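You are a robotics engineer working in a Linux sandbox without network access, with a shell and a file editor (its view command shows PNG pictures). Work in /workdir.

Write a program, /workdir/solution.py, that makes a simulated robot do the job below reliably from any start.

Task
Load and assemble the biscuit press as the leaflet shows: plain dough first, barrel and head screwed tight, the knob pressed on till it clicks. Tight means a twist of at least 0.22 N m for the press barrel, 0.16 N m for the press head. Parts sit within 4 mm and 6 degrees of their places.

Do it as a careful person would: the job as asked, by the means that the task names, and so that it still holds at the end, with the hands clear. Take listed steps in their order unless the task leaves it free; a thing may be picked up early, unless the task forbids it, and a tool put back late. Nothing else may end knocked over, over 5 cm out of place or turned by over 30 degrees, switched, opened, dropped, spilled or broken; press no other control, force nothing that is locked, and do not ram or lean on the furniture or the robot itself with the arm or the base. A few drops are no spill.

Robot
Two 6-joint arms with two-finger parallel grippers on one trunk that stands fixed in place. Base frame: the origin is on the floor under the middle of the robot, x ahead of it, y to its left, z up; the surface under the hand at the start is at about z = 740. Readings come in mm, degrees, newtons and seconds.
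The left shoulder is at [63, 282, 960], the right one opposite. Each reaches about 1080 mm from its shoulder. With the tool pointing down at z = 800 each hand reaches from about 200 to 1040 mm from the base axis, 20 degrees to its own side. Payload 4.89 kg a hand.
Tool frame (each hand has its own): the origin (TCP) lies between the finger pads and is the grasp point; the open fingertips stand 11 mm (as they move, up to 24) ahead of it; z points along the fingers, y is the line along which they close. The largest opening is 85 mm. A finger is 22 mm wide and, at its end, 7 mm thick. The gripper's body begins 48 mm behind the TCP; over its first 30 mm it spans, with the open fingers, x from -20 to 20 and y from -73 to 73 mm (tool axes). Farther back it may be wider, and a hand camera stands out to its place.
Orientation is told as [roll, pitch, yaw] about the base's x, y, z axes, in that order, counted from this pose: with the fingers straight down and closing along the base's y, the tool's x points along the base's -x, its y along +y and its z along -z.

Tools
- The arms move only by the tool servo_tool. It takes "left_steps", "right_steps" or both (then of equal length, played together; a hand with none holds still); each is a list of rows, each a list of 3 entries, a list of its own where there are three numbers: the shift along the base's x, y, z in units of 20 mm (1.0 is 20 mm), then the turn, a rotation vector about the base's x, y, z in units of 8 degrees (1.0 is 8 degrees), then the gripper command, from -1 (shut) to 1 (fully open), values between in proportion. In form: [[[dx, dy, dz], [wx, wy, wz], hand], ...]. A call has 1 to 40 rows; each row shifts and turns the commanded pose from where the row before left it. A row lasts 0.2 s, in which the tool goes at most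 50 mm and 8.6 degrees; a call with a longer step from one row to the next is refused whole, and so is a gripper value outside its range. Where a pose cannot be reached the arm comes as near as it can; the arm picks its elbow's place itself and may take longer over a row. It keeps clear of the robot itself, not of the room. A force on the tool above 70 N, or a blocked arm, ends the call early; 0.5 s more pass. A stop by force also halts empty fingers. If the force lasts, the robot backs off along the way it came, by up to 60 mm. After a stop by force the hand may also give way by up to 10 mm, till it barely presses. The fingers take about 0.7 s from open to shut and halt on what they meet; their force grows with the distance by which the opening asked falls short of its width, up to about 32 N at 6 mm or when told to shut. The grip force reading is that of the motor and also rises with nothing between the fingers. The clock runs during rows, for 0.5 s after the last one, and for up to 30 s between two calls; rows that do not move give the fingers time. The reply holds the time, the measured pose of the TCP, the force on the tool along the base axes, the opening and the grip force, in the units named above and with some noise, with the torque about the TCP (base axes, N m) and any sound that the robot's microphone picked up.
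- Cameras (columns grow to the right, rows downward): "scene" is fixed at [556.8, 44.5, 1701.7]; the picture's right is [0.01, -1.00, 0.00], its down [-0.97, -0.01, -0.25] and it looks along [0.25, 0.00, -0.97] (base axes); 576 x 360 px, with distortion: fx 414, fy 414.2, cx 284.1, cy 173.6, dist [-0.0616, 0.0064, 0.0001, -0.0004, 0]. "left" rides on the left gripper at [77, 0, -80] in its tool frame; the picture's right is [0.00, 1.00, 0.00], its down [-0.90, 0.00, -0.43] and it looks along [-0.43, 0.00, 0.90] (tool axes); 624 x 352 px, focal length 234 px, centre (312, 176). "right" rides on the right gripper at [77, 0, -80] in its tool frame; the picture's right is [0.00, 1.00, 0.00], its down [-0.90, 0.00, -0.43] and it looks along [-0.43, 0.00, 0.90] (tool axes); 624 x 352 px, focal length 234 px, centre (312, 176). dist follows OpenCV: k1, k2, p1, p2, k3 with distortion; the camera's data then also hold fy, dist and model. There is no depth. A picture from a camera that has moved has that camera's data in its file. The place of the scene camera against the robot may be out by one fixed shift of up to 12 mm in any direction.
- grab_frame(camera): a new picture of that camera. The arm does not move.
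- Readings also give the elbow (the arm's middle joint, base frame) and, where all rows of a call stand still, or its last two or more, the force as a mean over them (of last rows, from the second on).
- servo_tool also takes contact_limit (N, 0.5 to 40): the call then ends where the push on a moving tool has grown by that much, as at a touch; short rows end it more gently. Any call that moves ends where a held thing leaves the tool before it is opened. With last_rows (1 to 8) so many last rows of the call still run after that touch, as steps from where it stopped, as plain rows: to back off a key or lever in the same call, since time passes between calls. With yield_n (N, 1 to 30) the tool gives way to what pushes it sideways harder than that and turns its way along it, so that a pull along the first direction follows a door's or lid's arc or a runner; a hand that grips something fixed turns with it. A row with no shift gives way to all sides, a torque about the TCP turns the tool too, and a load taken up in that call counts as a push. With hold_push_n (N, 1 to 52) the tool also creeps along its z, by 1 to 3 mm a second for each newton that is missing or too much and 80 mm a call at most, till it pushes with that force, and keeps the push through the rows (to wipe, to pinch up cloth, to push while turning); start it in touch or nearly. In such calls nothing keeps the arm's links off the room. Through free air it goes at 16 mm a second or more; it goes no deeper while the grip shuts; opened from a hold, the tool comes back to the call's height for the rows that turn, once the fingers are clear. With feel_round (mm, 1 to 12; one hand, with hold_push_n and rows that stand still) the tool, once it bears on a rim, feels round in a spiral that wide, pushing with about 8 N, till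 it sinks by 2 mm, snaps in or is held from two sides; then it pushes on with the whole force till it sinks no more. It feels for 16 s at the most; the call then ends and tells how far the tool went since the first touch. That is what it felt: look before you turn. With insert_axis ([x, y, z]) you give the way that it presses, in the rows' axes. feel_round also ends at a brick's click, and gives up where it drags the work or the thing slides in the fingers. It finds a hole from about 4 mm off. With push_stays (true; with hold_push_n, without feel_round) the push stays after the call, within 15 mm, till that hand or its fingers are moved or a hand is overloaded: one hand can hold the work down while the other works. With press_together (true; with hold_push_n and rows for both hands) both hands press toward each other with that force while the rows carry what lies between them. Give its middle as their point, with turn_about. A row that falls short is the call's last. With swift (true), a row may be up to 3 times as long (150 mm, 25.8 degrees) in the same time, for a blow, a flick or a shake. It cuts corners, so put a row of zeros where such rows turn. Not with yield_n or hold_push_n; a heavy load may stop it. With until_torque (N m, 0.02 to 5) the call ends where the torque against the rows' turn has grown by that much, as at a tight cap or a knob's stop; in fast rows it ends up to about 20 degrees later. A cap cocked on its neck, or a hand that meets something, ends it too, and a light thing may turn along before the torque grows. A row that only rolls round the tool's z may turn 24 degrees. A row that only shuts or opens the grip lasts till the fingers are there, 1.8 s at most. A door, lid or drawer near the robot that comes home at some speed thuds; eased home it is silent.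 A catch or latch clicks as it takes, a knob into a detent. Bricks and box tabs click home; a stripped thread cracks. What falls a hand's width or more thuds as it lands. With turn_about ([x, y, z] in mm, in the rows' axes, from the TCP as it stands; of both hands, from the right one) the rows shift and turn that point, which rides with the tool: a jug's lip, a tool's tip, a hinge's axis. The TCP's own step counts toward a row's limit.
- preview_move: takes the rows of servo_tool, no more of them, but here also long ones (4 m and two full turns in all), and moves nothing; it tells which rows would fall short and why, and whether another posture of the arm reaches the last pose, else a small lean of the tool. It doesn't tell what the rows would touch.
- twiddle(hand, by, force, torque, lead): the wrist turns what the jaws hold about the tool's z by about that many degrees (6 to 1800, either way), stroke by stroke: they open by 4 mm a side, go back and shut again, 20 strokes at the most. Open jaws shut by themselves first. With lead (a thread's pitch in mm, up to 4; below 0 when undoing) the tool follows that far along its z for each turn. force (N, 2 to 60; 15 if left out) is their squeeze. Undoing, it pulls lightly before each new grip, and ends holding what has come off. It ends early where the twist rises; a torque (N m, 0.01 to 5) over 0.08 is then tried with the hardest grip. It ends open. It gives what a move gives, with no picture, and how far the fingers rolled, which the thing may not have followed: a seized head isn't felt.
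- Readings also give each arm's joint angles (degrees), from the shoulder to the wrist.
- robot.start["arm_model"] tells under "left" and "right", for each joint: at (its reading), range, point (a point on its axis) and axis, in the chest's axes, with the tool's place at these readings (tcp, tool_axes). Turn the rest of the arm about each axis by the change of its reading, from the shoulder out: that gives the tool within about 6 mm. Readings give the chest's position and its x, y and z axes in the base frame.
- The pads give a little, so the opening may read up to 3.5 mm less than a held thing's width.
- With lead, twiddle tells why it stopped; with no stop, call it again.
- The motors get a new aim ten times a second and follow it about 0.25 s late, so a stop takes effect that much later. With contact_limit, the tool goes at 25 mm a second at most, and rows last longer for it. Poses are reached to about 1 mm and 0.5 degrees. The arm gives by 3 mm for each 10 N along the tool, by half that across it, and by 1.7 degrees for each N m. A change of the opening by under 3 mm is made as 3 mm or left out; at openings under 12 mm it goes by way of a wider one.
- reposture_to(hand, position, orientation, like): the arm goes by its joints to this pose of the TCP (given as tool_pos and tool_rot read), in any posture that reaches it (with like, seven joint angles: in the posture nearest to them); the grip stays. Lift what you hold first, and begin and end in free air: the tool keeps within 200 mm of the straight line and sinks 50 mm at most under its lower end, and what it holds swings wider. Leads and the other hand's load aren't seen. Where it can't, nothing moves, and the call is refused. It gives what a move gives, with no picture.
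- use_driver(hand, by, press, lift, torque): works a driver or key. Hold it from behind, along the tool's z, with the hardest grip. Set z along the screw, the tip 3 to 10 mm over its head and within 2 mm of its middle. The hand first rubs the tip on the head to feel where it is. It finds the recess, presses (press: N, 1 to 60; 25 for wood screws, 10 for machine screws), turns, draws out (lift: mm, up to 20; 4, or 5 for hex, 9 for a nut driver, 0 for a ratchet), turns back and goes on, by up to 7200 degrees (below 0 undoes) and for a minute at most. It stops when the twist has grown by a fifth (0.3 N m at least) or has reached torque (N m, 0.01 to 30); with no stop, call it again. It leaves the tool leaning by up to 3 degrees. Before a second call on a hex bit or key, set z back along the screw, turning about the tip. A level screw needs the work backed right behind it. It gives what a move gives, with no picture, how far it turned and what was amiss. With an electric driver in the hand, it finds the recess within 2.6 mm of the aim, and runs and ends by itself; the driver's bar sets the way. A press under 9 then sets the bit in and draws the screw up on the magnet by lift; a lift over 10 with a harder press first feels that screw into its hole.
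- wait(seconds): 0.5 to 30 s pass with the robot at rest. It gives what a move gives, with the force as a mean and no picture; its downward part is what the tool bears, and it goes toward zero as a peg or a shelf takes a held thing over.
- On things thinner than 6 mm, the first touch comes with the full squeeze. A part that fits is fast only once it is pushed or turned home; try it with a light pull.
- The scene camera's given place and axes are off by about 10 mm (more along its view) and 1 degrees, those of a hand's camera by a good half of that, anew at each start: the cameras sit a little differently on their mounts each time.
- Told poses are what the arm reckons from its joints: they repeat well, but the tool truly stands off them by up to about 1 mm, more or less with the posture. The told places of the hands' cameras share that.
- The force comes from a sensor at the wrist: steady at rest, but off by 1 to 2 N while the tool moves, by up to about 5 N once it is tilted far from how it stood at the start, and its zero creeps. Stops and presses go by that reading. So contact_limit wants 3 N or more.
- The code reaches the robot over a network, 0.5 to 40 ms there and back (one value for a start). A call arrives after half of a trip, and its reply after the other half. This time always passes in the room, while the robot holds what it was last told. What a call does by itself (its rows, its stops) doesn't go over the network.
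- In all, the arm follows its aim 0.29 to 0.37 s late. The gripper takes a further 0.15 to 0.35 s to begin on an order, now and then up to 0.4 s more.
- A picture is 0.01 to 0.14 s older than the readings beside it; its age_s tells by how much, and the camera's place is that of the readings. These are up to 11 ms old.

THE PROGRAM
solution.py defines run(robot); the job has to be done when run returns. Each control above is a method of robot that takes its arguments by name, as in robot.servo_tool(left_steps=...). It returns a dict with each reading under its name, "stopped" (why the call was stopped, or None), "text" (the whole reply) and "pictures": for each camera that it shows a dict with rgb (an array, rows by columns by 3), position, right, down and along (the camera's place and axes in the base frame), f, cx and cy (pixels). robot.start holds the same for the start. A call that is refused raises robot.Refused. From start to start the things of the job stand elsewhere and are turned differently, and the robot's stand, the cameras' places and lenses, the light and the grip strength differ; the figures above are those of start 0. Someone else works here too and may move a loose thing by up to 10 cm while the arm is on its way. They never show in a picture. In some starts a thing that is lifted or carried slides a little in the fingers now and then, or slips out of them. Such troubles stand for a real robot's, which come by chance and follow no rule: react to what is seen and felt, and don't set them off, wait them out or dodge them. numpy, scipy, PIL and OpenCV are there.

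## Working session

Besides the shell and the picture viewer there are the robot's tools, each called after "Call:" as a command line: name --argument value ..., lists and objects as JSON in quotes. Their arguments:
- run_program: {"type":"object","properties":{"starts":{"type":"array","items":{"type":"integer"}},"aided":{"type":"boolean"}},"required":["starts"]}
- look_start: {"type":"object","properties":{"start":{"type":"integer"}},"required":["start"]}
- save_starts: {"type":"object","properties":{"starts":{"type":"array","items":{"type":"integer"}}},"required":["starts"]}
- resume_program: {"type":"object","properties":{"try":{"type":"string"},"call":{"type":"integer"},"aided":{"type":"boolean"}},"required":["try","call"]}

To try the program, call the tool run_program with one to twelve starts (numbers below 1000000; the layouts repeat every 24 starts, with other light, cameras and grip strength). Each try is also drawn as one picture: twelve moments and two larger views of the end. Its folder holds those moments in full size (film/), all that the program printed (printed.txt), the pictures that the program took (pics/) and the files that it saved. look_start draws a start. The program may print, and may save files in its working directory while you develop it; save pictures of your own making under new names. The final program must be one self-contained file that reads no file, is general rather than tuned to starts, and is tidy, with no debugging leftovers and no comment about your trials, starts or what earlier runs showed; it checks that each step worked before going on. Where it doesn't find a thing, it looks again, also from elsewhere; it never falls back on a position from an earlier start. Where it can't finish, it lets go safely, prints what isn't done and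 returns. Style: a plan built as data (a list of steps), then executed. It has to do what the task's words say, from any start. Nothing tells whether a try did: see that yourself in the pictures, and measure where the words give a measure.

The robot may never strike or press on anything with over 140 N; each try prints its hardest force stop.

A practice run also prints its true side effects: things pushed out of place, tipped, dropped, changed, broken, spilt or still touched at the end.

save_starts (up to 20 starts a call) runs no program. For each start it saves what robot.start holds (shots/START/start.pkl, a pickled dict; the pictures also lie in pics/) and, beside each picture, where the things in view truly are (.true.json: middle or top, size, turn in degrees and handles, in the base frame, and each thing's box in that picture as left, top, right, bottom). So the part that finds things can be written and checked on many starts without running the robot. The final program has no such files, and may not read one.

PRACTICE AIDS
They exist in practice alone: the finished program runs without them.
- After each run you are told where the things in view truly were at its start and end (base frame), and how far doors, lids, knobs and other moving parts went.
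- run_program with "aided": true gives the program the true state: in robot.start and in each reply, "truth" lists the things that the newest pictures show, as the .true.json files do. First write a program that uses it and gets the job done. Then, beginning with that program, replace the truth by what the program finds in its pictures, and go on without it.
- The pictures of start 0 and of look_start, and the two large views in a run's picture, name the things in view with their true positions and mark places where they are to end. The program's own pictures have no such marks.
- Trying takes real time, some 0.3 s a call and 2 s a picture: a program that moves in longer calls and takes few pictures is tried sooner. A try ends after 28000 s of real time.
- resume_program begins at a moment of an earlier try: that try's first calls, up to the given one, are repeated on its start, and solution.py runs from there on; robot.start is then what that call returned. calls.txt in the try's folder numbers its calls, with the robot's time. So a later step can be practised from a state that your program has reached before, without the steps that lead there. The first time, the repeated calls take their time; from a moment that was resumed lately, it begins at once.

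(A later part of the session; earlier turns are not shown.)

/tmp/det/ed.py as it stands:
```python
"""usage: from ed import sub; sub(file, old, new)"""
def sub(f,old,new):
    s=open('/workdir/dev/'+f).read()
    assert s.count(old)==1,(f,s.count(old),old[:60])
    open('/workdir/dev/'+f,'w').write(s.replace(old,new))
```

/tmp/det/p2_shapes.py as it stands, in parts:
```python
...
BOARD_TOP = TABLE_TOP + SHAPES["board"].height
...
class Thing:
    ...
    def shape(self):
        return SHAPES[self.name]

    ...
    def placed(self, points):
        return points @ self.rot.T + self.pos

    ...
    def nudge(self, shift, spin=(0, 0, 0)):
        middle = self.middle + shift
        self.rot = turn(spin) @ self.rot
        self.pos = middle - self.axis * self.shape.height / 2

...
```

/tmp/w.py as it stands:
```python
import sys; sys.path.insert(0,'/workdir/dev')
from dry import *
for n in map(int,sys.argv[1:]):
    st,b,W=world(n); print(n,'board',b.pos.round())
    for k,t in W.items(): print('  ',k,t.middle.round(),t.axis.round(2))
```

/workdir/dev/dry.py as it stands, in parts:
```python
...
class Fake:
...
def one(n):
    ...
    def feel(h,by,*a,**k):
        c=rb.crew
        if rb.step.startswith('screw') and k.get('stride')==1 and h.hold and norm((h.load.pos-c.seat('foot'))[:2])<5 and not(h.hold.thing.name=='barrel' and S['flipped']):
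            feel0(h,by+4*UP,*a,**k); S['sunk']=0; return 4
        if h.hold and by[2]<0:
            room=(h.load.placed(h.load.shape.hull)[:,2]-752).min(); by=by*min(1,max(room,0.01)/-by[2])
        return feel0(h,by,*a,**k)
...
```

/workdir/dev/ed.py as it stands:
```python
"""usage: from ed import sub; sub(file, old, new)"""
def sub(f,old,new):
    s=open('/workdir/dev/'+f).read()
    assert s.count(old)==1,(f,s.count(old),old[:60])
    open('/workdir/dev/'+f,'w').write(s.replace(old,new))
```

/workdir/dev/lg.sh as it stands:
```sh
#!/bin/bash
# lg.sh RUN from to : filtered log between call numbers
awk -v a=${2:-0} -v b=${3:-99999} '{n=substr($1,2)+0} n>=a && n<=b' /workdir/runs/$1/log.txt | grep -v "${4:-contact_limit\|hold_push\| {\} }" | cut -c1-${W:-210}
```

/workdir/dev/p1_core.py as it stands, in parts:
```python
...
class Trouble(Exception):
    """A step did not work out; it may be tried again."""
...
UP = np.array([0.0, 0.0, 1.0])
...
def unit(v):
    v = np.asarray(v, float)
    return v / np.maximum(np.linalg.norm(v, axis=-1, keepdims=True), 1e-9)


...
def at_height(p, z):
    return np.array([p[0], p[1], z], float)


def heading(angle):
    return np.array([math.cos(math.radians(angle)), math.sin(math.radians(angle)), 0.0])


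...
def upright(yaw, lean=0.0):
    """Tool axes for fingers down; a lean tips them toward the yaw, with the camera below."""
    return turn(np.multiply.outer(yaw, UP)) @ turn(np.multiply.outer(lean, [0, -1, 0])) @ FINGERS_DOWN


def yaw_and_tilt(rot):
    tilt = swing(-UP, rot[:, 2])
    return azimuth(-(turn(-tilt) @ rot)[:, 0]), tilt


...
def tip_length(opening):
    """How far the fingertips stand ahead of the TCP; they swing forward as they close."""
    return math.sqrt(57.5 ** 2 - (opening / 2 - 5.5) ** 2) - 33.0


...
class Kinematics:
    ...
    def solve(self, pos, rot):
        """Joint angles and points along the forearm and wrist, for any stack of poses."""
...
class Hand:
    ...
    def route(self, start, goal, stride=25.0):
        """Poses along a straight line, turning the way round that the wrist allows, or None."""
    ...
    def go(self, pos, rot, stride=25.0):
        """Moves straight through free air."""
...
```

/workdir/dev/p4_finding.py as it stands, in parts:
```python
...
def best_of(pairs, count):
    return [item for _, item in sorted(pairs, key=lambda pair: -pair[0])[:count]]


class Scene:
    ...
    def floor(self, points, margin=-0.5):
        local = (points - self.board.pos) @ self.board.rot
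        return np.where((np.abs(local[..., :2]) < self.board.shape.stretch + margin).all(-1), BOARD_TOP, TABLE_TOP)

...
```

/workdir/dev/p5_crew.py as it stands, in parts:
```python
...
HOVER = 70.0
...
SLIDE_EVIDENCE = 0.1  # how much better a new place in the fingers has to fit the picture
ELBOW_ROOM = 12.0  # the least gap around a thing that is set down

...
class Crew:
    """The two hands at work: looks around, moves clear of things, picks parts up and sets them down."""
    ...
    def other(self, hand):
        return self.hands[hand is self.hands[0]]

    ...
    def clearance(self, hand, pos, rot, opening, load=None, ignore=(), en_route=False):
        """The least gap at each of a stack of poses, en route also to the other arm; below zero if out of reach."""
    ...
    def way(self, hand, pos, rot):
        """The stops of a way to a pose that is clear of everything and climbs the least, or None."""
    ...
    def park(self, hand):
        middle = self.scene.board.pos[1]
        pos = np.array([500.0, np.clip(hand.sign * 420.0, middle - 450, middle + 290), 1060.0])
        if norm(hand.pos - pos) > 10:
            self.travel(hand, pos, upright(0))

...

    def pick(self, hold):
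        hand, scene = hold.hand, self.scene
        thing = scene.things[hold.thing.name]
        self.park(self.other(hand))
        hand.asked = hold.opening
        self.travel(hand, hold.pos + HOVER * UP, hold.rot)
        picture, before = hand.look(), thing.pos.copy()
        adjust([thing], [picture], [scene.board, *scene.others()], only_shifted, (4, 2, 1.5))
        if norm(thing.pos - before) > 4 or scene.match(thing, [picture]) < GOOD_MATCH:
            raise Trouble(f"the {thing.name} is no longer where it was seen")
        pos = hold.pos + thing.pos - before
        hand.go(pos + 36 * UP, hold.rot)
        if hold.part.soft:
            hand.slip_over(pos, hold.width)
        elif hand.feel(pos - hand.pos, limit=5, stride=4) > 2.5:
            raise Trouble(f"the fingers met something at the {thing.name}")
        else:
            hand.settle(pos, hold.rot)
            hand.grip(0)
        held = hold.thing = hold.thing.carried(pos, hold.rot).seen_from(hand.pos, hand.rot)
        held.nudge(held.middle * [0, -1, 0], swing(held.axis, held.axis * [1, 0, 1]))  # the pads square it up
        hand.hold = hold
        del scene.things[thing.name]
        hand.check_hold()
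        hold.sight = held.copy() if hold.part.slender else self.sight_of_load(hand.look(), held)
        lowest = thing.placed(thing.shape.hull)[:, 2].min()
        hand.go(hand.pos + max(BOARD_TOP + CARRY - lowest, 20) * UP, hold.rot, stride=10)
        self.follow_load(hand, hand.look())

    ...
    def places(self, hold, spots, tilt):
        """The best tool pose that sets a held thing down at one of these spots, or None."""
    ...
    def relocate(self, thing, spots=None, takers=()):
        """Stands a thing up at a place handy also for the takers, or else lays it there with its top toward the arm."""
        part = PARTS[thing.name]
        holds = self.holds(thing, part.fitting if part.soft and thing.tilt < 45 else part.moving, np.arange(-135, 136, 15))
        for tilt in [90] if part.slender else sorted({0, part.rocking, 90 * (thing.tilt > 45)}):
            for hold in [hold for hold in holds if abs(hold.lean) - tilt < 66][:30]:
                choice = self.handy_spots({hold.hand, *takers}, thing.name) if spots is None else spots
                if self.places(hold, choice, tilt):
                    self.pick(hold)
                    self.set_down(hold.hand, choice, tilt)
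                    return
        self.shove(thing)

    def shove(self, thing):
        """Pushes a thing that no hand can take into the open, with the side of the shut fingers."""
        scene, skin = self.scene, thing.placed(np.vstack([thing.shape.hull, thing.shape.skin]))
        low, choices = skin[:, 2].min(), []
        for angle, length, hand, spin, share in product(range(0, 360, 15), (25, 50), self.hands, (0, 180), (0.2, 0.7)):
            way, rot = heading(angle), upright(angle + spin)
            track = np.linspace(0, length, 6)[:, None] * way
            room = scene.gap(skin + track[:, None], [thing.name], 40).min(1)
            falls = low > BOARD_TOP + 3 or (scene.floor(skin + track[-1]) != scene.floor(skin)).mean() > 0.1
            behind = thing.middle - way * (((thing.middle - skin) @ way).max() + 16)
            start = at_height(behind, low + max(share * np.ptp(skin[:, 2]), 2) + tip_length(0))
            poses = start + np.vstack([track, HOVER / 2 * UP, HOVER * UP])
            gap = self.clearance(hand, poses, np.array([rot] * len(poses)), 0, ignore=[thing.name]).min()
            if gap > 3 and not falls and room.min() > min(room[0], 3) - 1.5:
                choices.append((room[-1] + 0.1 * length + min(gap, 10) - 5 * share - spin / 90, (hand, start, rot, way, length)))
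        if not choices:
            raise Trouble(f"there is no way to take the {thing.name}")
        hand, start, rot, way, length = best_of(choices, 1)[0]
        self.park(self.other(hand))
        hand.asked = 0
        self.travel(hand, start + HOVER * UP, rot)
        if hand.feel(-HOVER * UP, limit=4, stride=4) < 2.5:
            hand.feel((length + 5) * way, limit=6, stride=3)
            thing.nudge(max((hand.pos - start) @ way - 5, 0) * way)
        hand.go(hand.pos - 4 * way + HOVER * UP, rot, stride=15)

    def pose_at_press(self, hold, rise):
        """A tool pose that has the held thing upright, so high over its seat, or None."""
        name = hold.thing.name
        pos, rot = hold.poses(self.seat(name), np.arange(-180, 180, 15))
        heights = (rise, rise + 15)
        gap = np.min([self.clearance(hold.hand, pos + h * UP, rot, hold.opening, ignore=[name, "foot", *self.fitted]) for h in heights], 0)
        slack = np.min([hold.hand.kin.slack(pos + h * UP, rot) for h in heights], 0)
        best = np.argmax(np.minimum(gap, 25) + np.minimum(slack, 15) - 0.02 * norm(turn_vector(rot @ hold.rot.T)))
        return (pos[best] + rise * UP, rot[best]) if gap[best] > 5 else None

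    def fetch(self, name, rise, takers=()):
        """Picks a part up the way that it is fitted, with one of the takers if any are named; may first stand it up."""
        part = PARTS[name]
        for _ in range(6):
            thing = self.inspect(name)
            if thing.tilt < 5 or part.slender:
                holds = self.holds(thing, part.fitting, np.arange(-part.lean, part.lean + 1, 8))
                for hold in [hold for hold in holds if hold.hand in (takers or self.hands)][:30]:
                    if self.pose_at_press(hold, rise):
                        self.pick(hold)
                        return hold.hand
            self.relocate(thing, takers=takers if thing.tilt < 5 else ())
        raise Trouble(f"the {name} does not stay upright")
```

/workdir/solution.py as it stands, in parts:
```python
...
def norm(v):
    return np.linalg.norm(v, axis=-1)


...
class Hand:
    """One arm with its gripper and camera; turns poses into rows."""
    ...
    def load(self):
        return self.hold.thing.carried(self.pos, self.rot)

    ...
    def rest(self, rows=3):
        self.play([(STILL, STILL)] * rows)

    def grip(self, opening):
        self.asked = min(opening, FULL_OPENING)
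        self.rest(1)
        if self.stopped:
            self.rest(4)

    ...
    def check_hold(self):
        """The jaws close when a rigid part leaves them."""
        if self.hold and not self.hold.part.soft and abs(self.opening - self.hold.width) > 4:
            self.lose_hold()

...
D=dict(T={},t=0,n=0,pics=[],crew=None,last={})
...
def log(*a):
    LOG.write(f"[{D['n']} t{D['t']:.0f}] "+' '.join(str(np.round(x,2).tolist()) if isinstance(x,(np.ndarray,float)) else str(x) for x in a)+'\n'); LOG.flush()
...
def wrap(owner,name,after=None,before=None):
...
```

View /workdir/runs/068_start125/film.png

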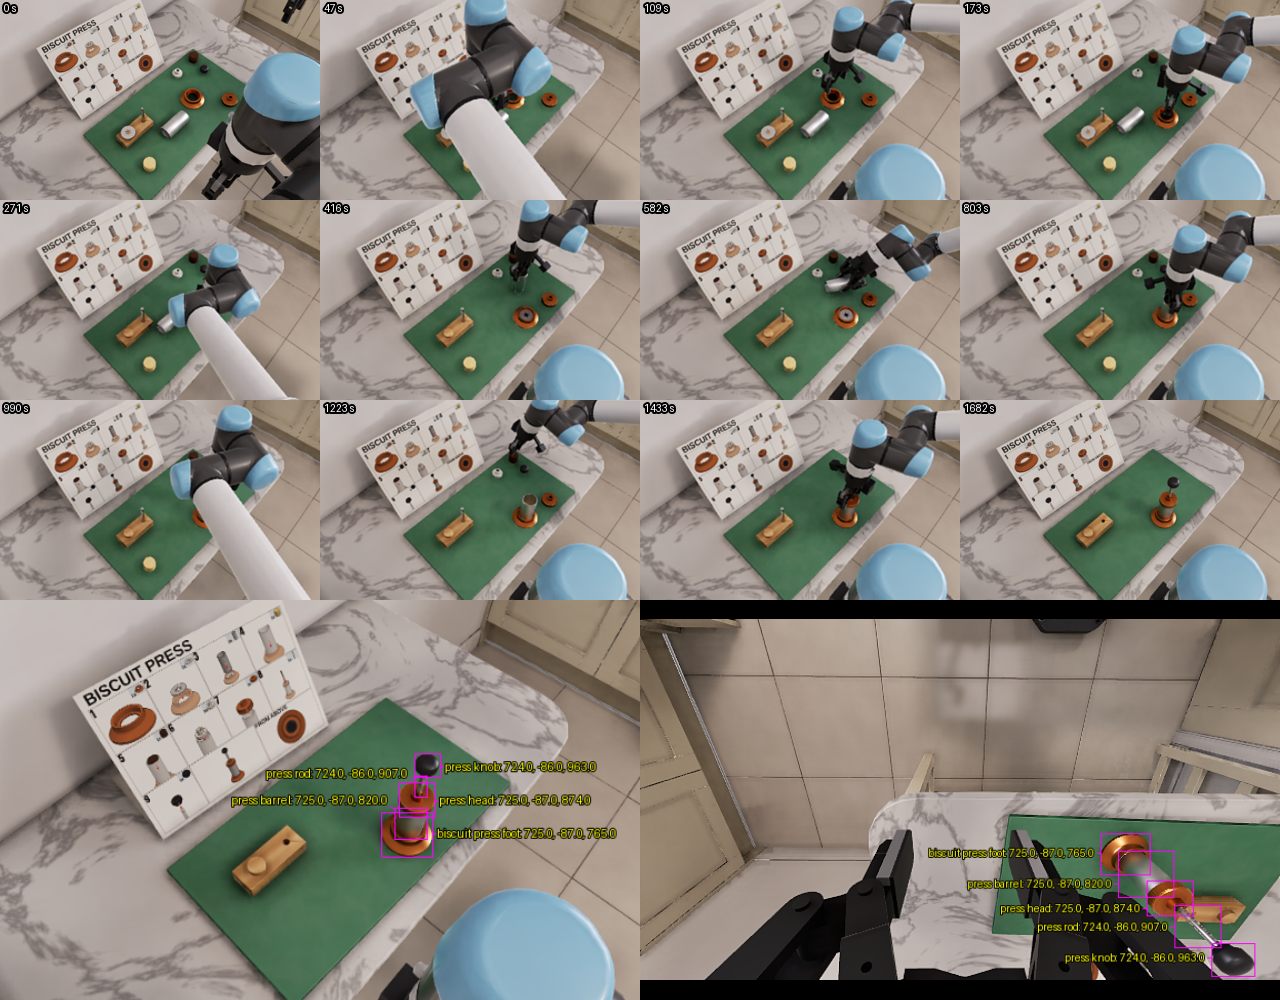

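```bash
cd /workdir; cp solution.py dev/good_068.py.bak; grep -v "takes no thread$" /tmp/dry.txt | cut -c1-250; for r in 120 123 125; do echo == $r; grep -B7 "TROUBLE" runs/068_start$r/log.txt | grep -v "hold_push\|press pic" | cut -c1-190; done | head -90
```

```text
121 FAIL picks 4 foot 756,-31 19s slack 2 hands (26, 'tighten the barrel') | shove plain | load the plain dough: there is no way to take the plain
147 FAIL picks 13 foot 744,-57 31s slack 3 hands (26, 'tighten the barrel') | load the cocoa dough: the right hand has no free way to [739. 180. 854.]
153 FAIL picks 3 foot 697,92 105s slack -3 hands (26, 'tighten the barrel') | shove plain | load the plain dough: there is no way to take the plain
160 ok picks 12 foot 776,-5 26s slack -3 hands (14, 'tighten the head') | shove piston
208 ok picks 12 foot 776,-5 20s slack -3 hands (14, 'tighten the head') | shove cocoa
== 120
[174 t258] == end lay the disc in the foot True cpu 2s
[183 t273] search barrel [34] 2 [774.0, 159.0, 777.0] ? m=1.00 0.8s
[183 t273] pick barrel left [780.71, 154.02, 788.05] yaw -38 slant 30 lean 60.0 open 64.8 cost 70.04
[190 t284]     l 9 [0.03, -0.45, -35.75] {'contact_limit': 5} [781.4, 153.4, 787.6] F [-1.0, -1.7, 2.2] T -0.07 w 65.1 0.1  []
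[205 t298]   load barrel pic 38 seen-exp [0.0, 0.0, 0.0] [0.0, -0.0, 0.0] true-exp None None col 0.97 sq 34.5
[205 t298] picked w 48.4 in hand [44.75, 0.0, 39.33] [-0.87, -0.0, -0.5]
[206 t300]     l 3 [0.0, 0.0, 50.8] {} [780.1, 154.2, 881.0] F [-1.1, -1.7, 1.6] T -0.1 w 35.1 2.0 in row 3 (left hand): the held thing left the tool; the commanded p []
[206 t300] !! TROUBLE <run_path>.Trouble: the barrel is not between the fingers
--
[253 t366] search barrel [39] 10 [775.0, 169.0, 777.0] ? m=1.18 1.6s
[253 t366] search rod [39] 10 [856.0, 200.0, 813.0] ? m=0.64 1.7s
[253 t366] search piston [39] 10 [921.0, -167.0, 765.0] ? m=1.03 1.1s
[263 t395] search barrel [49] 2 [775.0, 168.0, 776.0] ? m=0.97 0.7s
[263 t395] pick barrel left [754.12, 186.09, 788.03] yaw 140 slant 30 lean -60.0 open 64.8 cost 74.47
[269 t408]     l 9 [-0.04, 0.54, -35.96] {'contact_limit': 5} [754.6, 186.3, 788.1] F [-0.8, -1.7, 2.9] T -0.05 w 64.7 0.0  []
[282 t420]     l 5 [0.0, 0.0, 41.77] {} [754.6, 185.9, 830.1] F [-1.2, -2.1, 1.3] T -0.1 w 35.9 1.4 in row 5 (left hand): the held thing left the tool; the commanded p []
[282 t420] !! TROUBLE <run_path>.Trouble: the barrel is not between the fingers
--
[362 t555] set down barrel [714.75, 164.67, 752.76] 0.32
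[370 t572] search barrel [69] 2 [714.0, 166.0, 802.0] ? m=0.91 0.6s
[370 t572] pick barrel left [714.4, 165.76, 845.3] yaw 0 slant 0 lean 0.0 open 64.8 cost 1.32
[376 t581]     l 10 [0.2, 0.25, -36.5] {'contact_limit': 5} [714.5, 165.9, 844.4] F [-0.2, 0.4, 0.7] T 0.0 w 65.1 0.1  []
[384 t588]   load barrel pic 73 seen-exp [0.0, 0.0, 0.0] [0.0, -0.0, -0.0] true-exp None None col 0.88 sq 34.4
[384 t588] picked w 48.8 in hand [-0.1, -0.0, 93.51] [-0.0, 0.0, -1.0]
[385 t590]     l 4 [42.16, -77.62, 0.0] {} [756.1, 88.0, 887.5] F [-0.3, 0.6, 0.9] T 0.0 w 37.8 0.1 in row 4 (left hand): the held thing left the tool; the commanded p []
[385 t590] !! TROUBLE <run_path>.Trouble: the barrel is not between the fingers
== 123
[241 t352]     l 4 [0.0, 0.0, -7.06] {'contact_limit': 3} [746.5, 2.9, 794.2] F [-0.9, -0.7, 2.8] T 0.01 w 0.0 30.6 in row 3 (left hand): the force on the tool changed by as much as w []
[243 t355] touch disc 0.06
[243 t355] == end lay the disc in the foot True cpu 2s
[252 t368] search barrel [40] 2 [806.0, 64.0, 802.0] ? m=0.70 1.1s
[252 t368] pick barrel left [806.09, 63.63, 845.3] yaw 0 slant 0 lean 0.0 open 64.8 cost 1.33
[258 t377]     l 10 [0.69, 0.08, -36.01] {'contact_limit': 5} [807.0, 63.9, 844.2] F [-0.5, 0.0, 1.5] T 0.03 w 64.8 0.0  []
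[263 t383]     l 5 [0.0, 0.0, 42.02] {} [805.9, 64.0, 887.9] F [-0.9, -0.3, 1.1] T -0.03 w 36.8 1.8 in row 5 (left hand): the held thing left the tool; the commanded p []
[263 t383] !! TROUBLE <run_path>.Trouble: the barrel is not between the fingers
--
[630 t897] == end put the piston in True cpu 2s
[637 t905] search head [81] 2 [974.0, 7.0, 765.0] ? m=0.90 0.8s
[637 t905] pick head right [965.77, 4.8, 776.95] yaw 15 slant 30 lean 30.0 open 75.6 cost 33.91
[643 t914]     r 9 [-0.07, -0.68, -35.67] {'contact_limit': 5} [966.3, 4.0, 777.0] F [0.5, 0.0, -0.3] T -0.04 w 76.4 0.2  []
[650 t920]   load head pic 85 seen-exp [0.0, 0.0, 0.0] [0.0, -0.0, -0.0] true-exp None None col 0.89 sq 39.5
[650 t920] picked w 59.6 in hand [5.61, -0.0, 25.66] [-0.5, 0.0, -0.87]
[652 t924]     r 4 [-68.93, -39.53, 0.0] {} [809.1, -131.4, 817.7] F [0.8, -0.7, -0.7] T 0.01 w 44.8 2.0 in row 1 (right hand): the held thing left the tool; the commanded  []
[652 t924] !! TROUBLE <run_path>.Trouble: the head is not between the fingers
== 125
[277 t385]     r 7 [0.36, -0.09, -26.87] {'contact_limit': 4} [718.0, -90.6, 875.8] F [1.1, 0.2, -0.4] T 0.02 w 48.3 34.3  []
[289 t398]     r 10 [0.0, 0.0, -9.77] {'contact_limit': 4} [716.7, -90.9, 866.2] F [0.9, 0.3, -0.9] T 0.03 w 48.3 34.5  []
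[294 t407]   load barrel pic 52 seen-exp [0.0, 0.0, 0.0] [0.0, -0.0, 0.0] true-exp None None col 0.84 sq 34.8
[296 t410]     r 8 [0.0, 0.0, -32.0] {'contact_limit': 4} [821.4, -178.3, 852.7] F [0.8, -0.1, -1.2] T 0.02 w 48.3 34.4  []
[297 t412]     r 7 [0.0, 0.0, -12.68] {'contact_limit': 3} [821.5, -179.3, 845.2] F [1.2, 0.4, 0.2] T 0.02 w 48.3 34.3 in row 7 (right hand): the force on the tool changed by as much as  []
[299 t415]     r 3 [0.0, 0.0, -5.18] {'contact_limit': 3} [821.6, -179.3, 845.2] F [0.9, 0.2, 0.1] T 0.02 w 48.3 34.2 in row 3 (right hand): the force on the tool changed by as much as  []
[302 t419] set down barrel [821.51, -179.3, 752.19] 0.1
[302 t419] !! TROUBLE <run_path>.Trouble: the barrel takes no thread
--
[392 t555] set down barrel [846.35, -135.7, 776.42] 89.99
[399 t564] search barrel [69] 2 [820.0, -179.0, 777.0] ? m=0.88 1.3s
[399 t564] pick barrel right [814.22, -188.8, 785.98] yaw 59 slant 45 lean -45.0 open 64.8 cost 50.26
[404 t572]     r 9 [-0.41, 0.06, -35.53] {'contact_limit': 5} [814.2, -188.3, 786.3] F [0.8, 0.7, -0.2] T -0.01 w 65.1 0.0  []
[419 t585]   load barrel pic 73 seen-exp [0.0, 0.0, 0.0] [0.0, -0.0, 0.0] true-exp None None col 0.9 sq 34.5
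[419 t585] picked w 48.8 in hand [-36.99, 0.0, 50.31] [0.71, -0.0, -0.71]
[420 t587]     r 2 [0.0, 0.0, 25.42] {} [813.8, -189.0, 854.0] F [0.9, 1.4, -1.4] T -0.06 w 38.0 0.0 in row 2 (right hand): the held thing left the tool; the commanded  ['heard: thud']
[420 t587] !! TROUBLE <run_path>.Trouble: the barrel is not between the fingers
--
[580 t833] == end screw the barrel on True cpu 46s
[580 t833] steady right [723.14, -97.81, 801.33] 115 75 [-2.0, 62.0, 60.0, 63.0, 30.0, 27.0]
[587 t847]     l 16 [0.23, -1.22, -60.3] {'contact_limit': 5} [719.0, -91.4, 862.3] F [-1.3, -0.5, -0.5] T 0.01 w 65.1 0.1  []
[599 t860] steady right [723.27, -99.03, 801.31] 115 75 [-2.0, 62.0, 60.0, 63.0, 31.0, 27.0]
[603 t871]     r 12 [-17.73, 39.67, -12.09] {'contact_limit': 5} [724.0, -99.3, 800.9] F [0.5, -0.9, -1.5] T -0.02 w 85.1 0.1  []
[617 t887]     l 9 [0.0, 0.0, -25.3] {'contact_limit': 4} [720.1, -91.7, 882.3] F [-0.9, -0.3, -0.9] T 0.01 w 48.8 34.4 in row 4 (left hand): the force on the tool changed by as much as w []
[620 t891] !! TROUBLE <run_path>.Trouble: the steadying hand has not got the press
```

```bash
cd /workdir && W=200 dev/lg.sh 068_start125 599 720 zzz | grep -v "search\|    [lr] 3 " | head -16; python /tmp/w.py 121 153 147; cd dev; python dry.py -v 147 | cut -c1-600
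```

```text
[599 t860] steady right [723.27, -99.03, 801.31] 115 75 [-2.0, 62.0, 60.0, 63.0, 31.0, 27.0]
[603 t871]     r 12 [-17.73, 39.67, -12.09] {'contact_limit': 5} [724.0, -99.3, 800.9] F [0.5, -0.9, -1.5] T -0.02 w 85.1 0.1  []
[617 t887]     l 9 [0.0, 0.0, -25.3] {'contact_limit': 4} [720.1, -91.7, 882.3] F [-0.9, -0.3, -0.9] T 0.01 w 48.8 34.4 in row 4 (left hand): the force on the tool changed by as much as w []
[620 t891] !! TROUBLE <run_path>.Trouble: the steadying hand has not got the press
[624 t896] survey
[667 t959] steady right [723.33, -98.08, 801.32] 115 75 [-2.0, 62.0, 60.0, 63.0, 30.0, 27.0]
[671 t990]   press pic 107 l [719.31, -90.65] shift [-0.38, -0.39] ?
[672 t994]     l 15 [0.21, 0.45, -59.6] {'contact_limit': 5} [719.0, -91.0, 862.8] F [-0.6, -0.3, 0.4] T 0.0 w 65.1 0.0  []
[679 t1002] steady right [722.96, -98.47, 801.3] 115 75 [-2.0, 62.0, 60.0, 63.0, 30.0, 27.0]
[683 t1013]     r 12 [-18.54, 39.73, -12.0] {'contact_limit': 5} [723.4, -98.5, 801.5] F [0.4, -0.7, -2.1] T -0.04 w 85.1 0.1  []
[700 t1033]     l 9 [0.0, 0.0, -26.0] {'contact_limit': 4} [720.0, -91.2, 863.0] F [-1.1, 0.0, -2.4] T 0.01 w 48.8 34.8 in row 9 (left hand): the force on the tool changed by as much as w []
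[702 t1036]     l 2 [0.0, 0.0, -3.7] {'contact_limit': 4} [719.7, -90.9, 863.0] F [-1.2, -0.3, -1.8] T -0.01 w 48.8 34.6 in row 2 (left hand): the force on the tool changed by as much as w []
[707 t1046] == end tighten the barrel True cpu 27s
[715 t1057] pick plain left [737.54, 182.47, 792.0] yaw 0 slant 16 lean 16.0 open 56.6 cost 17.35
121 board [855. -17. 740.]
   foot [902. -96. 766.] [0. 0. 1.]
   disc [898. 172. 793.] [0. 0. 1.]
   plain [979.  98. 772.] [0.98 0.19 0.  ]
   cocoa [764. -30. 770.] [0. 0. 1.]
   piston [ 781. -251.  765.] [0. 0. 1.]
   rod [897. 102. 813.] [0. 0. 1.]
   barrel [817.  53. 802.] [0. 0. 1.]
   head [ 900. -256.  765.] [0. 0. 1.]
   knob [ 844. -277.  764.] [0. 0. 1.]
   holder [898. 142. 767.] [0. 0. 1.]
153 board [797.  38. 740.]
   foot [870. -45. 766.] [0. 0. 1.]
   disc [834. 228. 793.] [0. 0. 1.]
   plain [777. 141. 772.] [ 0.53 -0.85  0.  ]
   cocoa [726.  -6. 770.] [0. 0. 1.]
   piston [709. -95. 765.] [0. 0. 1.]
   rod [835. 158. 813.] [0. 0. 1.]
   barrel [810.  89. 802.] [0. 0. 1.]
   head [935. 150. 765.] [0. 0. 1.]
   holder [835. 198. 767.] [0. 0. 1.]
   knob [ 826. -318.  752.] [ 0. -0. -1.]
147 board [844.  -7. 740.]
   foot [852. -96. 766.] [0. 0. 1.]
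   disc [887. 182. 793.] [0. 0. 1.]
   plain [965. -69. 770.] [0. 0. 1.]
   cocoa [747.  27. 772.] [ 0.96 -0.28  0.  ]
   piston [ 733. -147.  765.] [0. 0. 1.]
   rod [886. 112. 813.] [0. 0. 1.]
   barrel [805.  63. 802.] [0. 0. 1.]
   head [974.   7. 765.] [0. 0. 1.]
   knob [ 910. -285.  764.] [0. 0. 1.]
   holder [887. 152. 767.] [0. 0. 1.]
147 FAIL picks 13 foot 744,-57 24s slack 3 hands (26, 'tighten the barrel') | load the cocoa dough: the right hand has no free way to [739. 180. 854.]
    foot:r0 >(744,-57,0) disc:l0 barrel:l0 [r az115 z801] plain:r16 cocoa:l120 >(748,171,90) cocoa:r-45 cocoa:r-45 cocoa:r-45 cocoa:r-45 cocoa:r-45 cocoa:r-45 cocoa:r-45 cocoa:r-45
```

```bash
cd /workdir/dev && cat > /tmp/d147.py <<'E'
import sys; sys.path.insert(0,'/workdir/dev')
from dry import *
t0=Crew.travel
def travel(c,h,pos,rot):
    if c.way(h,pos,rot) is None:
        print(h.side,h.pos.round(),np.round(yaw_and_tilt(h.rot)[0]),yaw_and_tilt(h.rot)[1].round(),h.kin.solve(h.pos,h.rot)[0].round(),'->',pos.round(),np.round(yaw_and_tilt(rot)[0]),yaw_and_tilt(rot)[1].round(),h.kin.solve(pos,rot)[0].round(),h.kin.low,h.kin.high)
        print(h.route((h.pos,h.rot),(pos,rot)) is not None)
        raise SystemExit
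    t0(c,h,pos,rot)
Crew.travel=travel
one(int(sys.argv[1]))
E
python /tmp/d147.py 147
```

```text
right [ 500. -420. 1060.] -0.0 [ 0. -0.  0.] [-18.  -9. 110. 101.  90. -18.] -> [739. 180. 854.] -45.0 [-32. -32.   0.] [ 44.  76.  20.  97. 135.  88.] [ -30.  -91.   16.  -62.   12. -171.] [166. 108. 160. 269. 166. 171.]
True
```

```bash
cd /workdir/dev && python - <<'E'
from ed import sub
s=open('p5_crew.py').read()
a=s.index('    def shove(self, thing):'); b=s.index('    def pose_at_press')
s=s[:a]+'''    def shoves(self, thing):
        """The ways to push a thing clear of its neighbours: (merit, (hand, start, rot, shift))."""
        scene, skin = self.scene, thing.placed(np.vstack([thing.shape.hull, thing.shape.skin]))
        low = skin[:, 2].min()
        for angle, length in product(range(0, 360, 15), (25, 50)):
            way = heading(angle)
            track = np.linspace(0, length, 6)[:, None] * way
            room = scene.gap(skin + track[:, None], [thing.name], 40).min(1)
            falls = low > BOARD_TOP + 3 or (scene.floor(skin + track[-1]) < scene.floor(skin)).mean() > 0.1
            if falls or room.min() < min(room[0], 3) - 1.5:
                continue
            behind = thing.middle - way * (((thing.middle - skin) @ way).max() + 16)
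            for hand, (spin, lean), share in product(self.hands, SHOVE_POSES, (0.2, 0.45, 0.7)):
                rot = upright(angle + spin, lean)
                start = at_height(behind, low + max(share * np.ptp(skin[:, 2]), 2)) - rot[:, 2] * tip_length(0)
                poses = start + np.vstack([track, HOVER / 2 * UP, HOVER * UP])
                gap = self.clearance(hand, poses, np.array([rot] * len(poses)), 0, ignore=[thing.name]).min()
                if gap > 3:
                    yield room[-1] + 0.1 * (length - abs(lean)) + min(gap, 10) - 5 * share, (hand, start, rot, track[-1] + 5 * way)

    def shove(self, thing):
        """Pushes a thing that no hand can take into the open, with the shut fingers."""
        for hand, start, rot, shift in best_of(self.shoves(thing), 20):
            if self.approach(hand, start, rot, 0):
                if hand.feel(-HOVER * UP, limit=4, stride=4) < 2.5:
                    hand.feel(shift, limit=6, stride=3)
                    thing.nudge((hand.pos - start) * [0.9, 0.9, 0])
                hand.go(hand.pos - 4 * unit(shift) + HOVER * UP, rot, stride=15)
                return
        raise Trouble(f"there is no way to take the {thing.name}")

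'''+s[b:]
open('p5_crew.py','w').write(s)
sub('p5_crew.py','ELBOW_ROOM = 12.0','SHOVE_POSES = ((0, 0), (180, 0), (0, 30), (180, -30), (180, -55))  # yaw from the way of the push, and lean\nELBOW_ROOM = 12.0')
sub('p5_crew.py','''    def pick(self, hold):
        hand, scene = hold.hand, self.scene
        thing = scene.things[hold.thing.name]
        self.park(self.other(hand))
        hand.asked = hold.opening
        self.travel(hand, hold.pos + HOVER * UP, hold.rot)
''','''    def approach(self, hand, pos, rot, opening):
        """Brings an empty hand over a pose, if it has a free way there."""
        self.park(self.other(hand))
        hand.asked = opening
        if self.way(hand, pos + HOVER * UP, rot) is None:
            return False
        self.travel(hand, pos + HOVER * UP, rot)
        return True

    def pick(self, hold):
        """Takes a thing with the hand that hovers over it, and lifts it."""
        hand, scene = hold.hand, self.scene
        thing = scene.things[hold.thing.name]
''')
sub('p5_crew.py','if self.places(hold, choice, tilt):','if self.places(hold, choice, tilt) and self.approach(hold.hand, hold.pos, hold.rot, hold.opening):')
sub('p5_crew.py','if self.pose_at_press(hold, rise):','if self.pose_at_press(hold, rise) and self.approach(hold.hand, hold.pos, hold.rot, hold.opening):')
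E
python dry.py -v 121 147 153 321 | cut -c1-500
```

```text
121 ok picks 13 foot 756,-31 19s slack -3 hands (14, 'tighten the head') | shove plain
    cocoa:r15 >(729,-175,0) foot:r0 >(756,-31,0) disc:l0 barrel:l0 [r az115 z801] shove[  7. -26.   0.] shove[  7. -26.   0.] plain:l120 >(759,173,90) plain:l-60 >(759,173,0) plain:l16 cocoa:r16 piston:r0 head:r0 [r az115 z833] rod:l8 knob:r0 >(734,113,0) knob:l0 [r az60 z918]
147 ok picks 12 foot 744,-57 18s slack 3 hands (14, 'tighten the head')
    foot:r0 >(744,-57,0) disc:l0 barrel:l0 [r az115 z801] plain:r16 cocoa:l120 >(748,171,90) cocoa:l-60 >(748,171,0) cocoa:l16 piston:r0 head:r30 >(754,-201,0) head:r0 [r az110 z833] rod:l0 knob:r0 [l az-70 z918]
153 ok picks 14 foot 697,92 21s slack -3 hands (14, 'tighten the head') | shove plain
    foot:r0 >(697,92,0) disc:l0 barrel:l0 [r az120 z829] shove[-13.  48.   0.] plain:l90 >(707,236,90) plain:l-45 >(707,236,0) plain:l16 cocoa:l-16 piston:r0 head:l15 >(707,236,0) head:l0 [r az120 z833] rod:l0 knob:r135 >(702,-172,90) knob:r-45 >(702,-172,0) knob:l0 [r az75 z918]
321 ok picks 14 foot 771,-2 22s slack -1 hands (14, 'tighten the head') | shove barrel
    foot:r0 >(771,-2,0) disc:l0 shove[ 43. -25.   0.] barrel:l90 >(719,225,90) barrel:l-45 >(719,225,0) barrel:l0 [r az110 z801] plain:l16 cocoa:l16 piston:r0 head:l15 >(708,164,0) head:l0 [r az110 z833] rod:l0 knob:r-135 >(702,-172,90) knob:r-45 >(702,-172,0) knob:r0 [l az-65 z918]
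```

```bash
cd /workdir && grep -h "search cocoa\|truth moved cocoa\|pick cocoa" runs/063_start16/log.txt runs/063_start20/log.txt | cut -c1-150; grep -l "disc is not between" runs/*/log.txt; grep -h "TROUBLE" runs/0[456]*/log.txt | sed 's/.*Trouble: //' | sed 's/\[.*//' | sort | uniq -c | sort -rn | head -24
```

```text
[397 t598] search cocoa [52] 2 [885.0, -299.0, 759.0] err [-0.5, 0.1, 0.4] tilt 90.5/93 m=0.81 0.5s
[397 t598] pick cocoa right [884.74, -312.2, 771.03] yaw -89 slant 46 lean 45.0 open 56.6 cost 48.73
[508 t783] search cocoa [68] 2 [720.0, -285.0, 757.0] err [0.1, 0.0, -0.5] tilt 0.0/0 m=0.91 0.4s
[508 t783] pick cocoa right [720.13, -284.98, 780.56] yaw 15 slant 0 lean 0.0 open 56.6 cost 1.31
[703 t1078] search cocoa [83] 2 [720.0, -285.0, 757.0] err [0.1, -0.3, -0.5] tilt 0.0/0 m=0.94 0.4s
[703 t1078] pick cocoa right [720.08, -285.32, 780.56] yaw 15 slant 0 lean 0.0 open 56.6 cost 1.3
[896 t1377] search cocoa [98] 2 [720.0, -285.0, 757.0] err [0.3, -0.1, -0.5] tilt 0.0/0 m=0.86 0.4s
[896 t1377] pick cocoa right [720.28, -285.12, 780.56] yaw 15 slant 0 lean 0.0 open 56.6 cost 1.31
[1019 t1543]   truth moved cocoa dough log [779.0, -7.0, 918.0] [779.0, -5.0, 823.0] 0
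[687 t940] search cocoa [95] 2 [737.0, -300.0, 764.0] err [-0.3, 0.5, -0.3] tilt 25.7/26 m=1.10 0.4s
[687 t940] pick cocoa right [735.89, -307.02, 785.62] yaw -75 slant 12 lean 15.0 open 56.6 cost 17.54
[749 t1020]   truth moved cocoa dough log [766.0, -182.0, 811.0] [766.0, -183.0, 769.0] 0
[752 t1025] search cocoa [101] 2 [766.0, -183.0, 769.0] err [-0.3, 0.3, 0.5] tilt 0.0/0 m=1.19 0.4s
[752 t1025] pick cocoa right [765.69, -182.72, 792.55] yaw 0 slant 0 lean 0.0 open 56.6 cost 0.98
[820 t1111]   truth moved cocoa dough log [753.0, -37.0, 918.0] [752.0, -37.0, 823.0] 0
runs/047_start12/log.txt
     13 the plain is not between the fingers
     12 the barrel is not between the fingers
      9 the piston is not in sight
      9 the fingers do not slide over the dough
      8 there is no way to take the barrel
      8 the cocoa is not between the fingers
      8 the barrel takes no thread
      7 the cocoa is not in the press
      7 the barrel is not in sight
      5 this end of the barrel meets no thread
      5 the left hand met something on its way
      5 the foot is not in sight
      5 the foot is not between the fingers
      4 the head is not between the fingers
      4 the disc is no longer where it was seen
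      3 the knob is not between the fingers
      3 the barrel sits askew in the fingers
      2 the steadying hand has not got the press
      2 the right hand met something on its way
      2 the cocoa is no longer where it was seen
      1 there is no free place for the cocoa
      1 the rod is not between the fingers
      1 the plain is no longer where it was seen
      1 the piston stands -3 mm off its place
```

```bash
cd /workdir && cat dev/build.sh && cat > dev/x_stress.py <<'E'

# stress harness: the test itself opens the fingers once per part somewhere along the carry
_go=Hand.go; ST=dict(rng=None,left={},done=set())
def go_(h,pos,rot,stride=25.0):
    if ST['rng'] is None: ST['rng']=np.random.default_rng(int(abs(h.robot.start['left_tool_pos'][0]*977+h.robot.start['right_tool_pos'][1]*131+h.robot.start['pictures']['left']['rgb'].sum())))
    rng=ST['rng']
    if h.hold and h.hold.thing.name not in ST['done'] and not D.get('calm'):
        n=h.hold.thing.name
        left=ST['left'].setdefault(n,rng.uniform(20,420) if rng.random()<STRESS.get(n,0.5) else 1e9)
        d=norm(pos-h.pos)
        if d>left:
            path=h.route((h.pos,h.rot),(pos,rot),8); k=max(1,int((len(path[0])-1)*left/d)); _go(h,path[0][k],path[1][k],stride)
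            ST['done'].add(n); a=h.asked; log('## DROP',n,h.load.middle,round(h.load.tilt)); h.grip(h.hold.width+10); h.rest(3); h.grip(a); h.rest(3); h.check_hold()
        ST['left'][n]=left-d
    _go(h,pos,rot,stride)
Hand.go=go_
wrap(G,'free_hands',lambda *a:D.update(calm=False),lambda c:D.update(calm=True))
STRESS=dict(disc=0.8,rod=0.8,foot=0.3)
E
dev/build.sh x_stress.py; tail -3 solution.py
```

```text
#!/bin/bash
cd /workdir/dev
if [ "$1" = final ]; then cat p[0-9]_*.py > ../solution.py; else cat p[0-9]_*.py x_debug.py $1 > ../solution.py; fi
python -m py_compile ../solution.py && wc -l ../solution.py
2034 ../solution.py
Hand.go=go_
wrap(G,'free_hands',lambda *a:D.update(calm=False),lambda c:D.update(calm=True))
STRESS=dict(disc=0.8,rod=0.8,foot=0.3)
```

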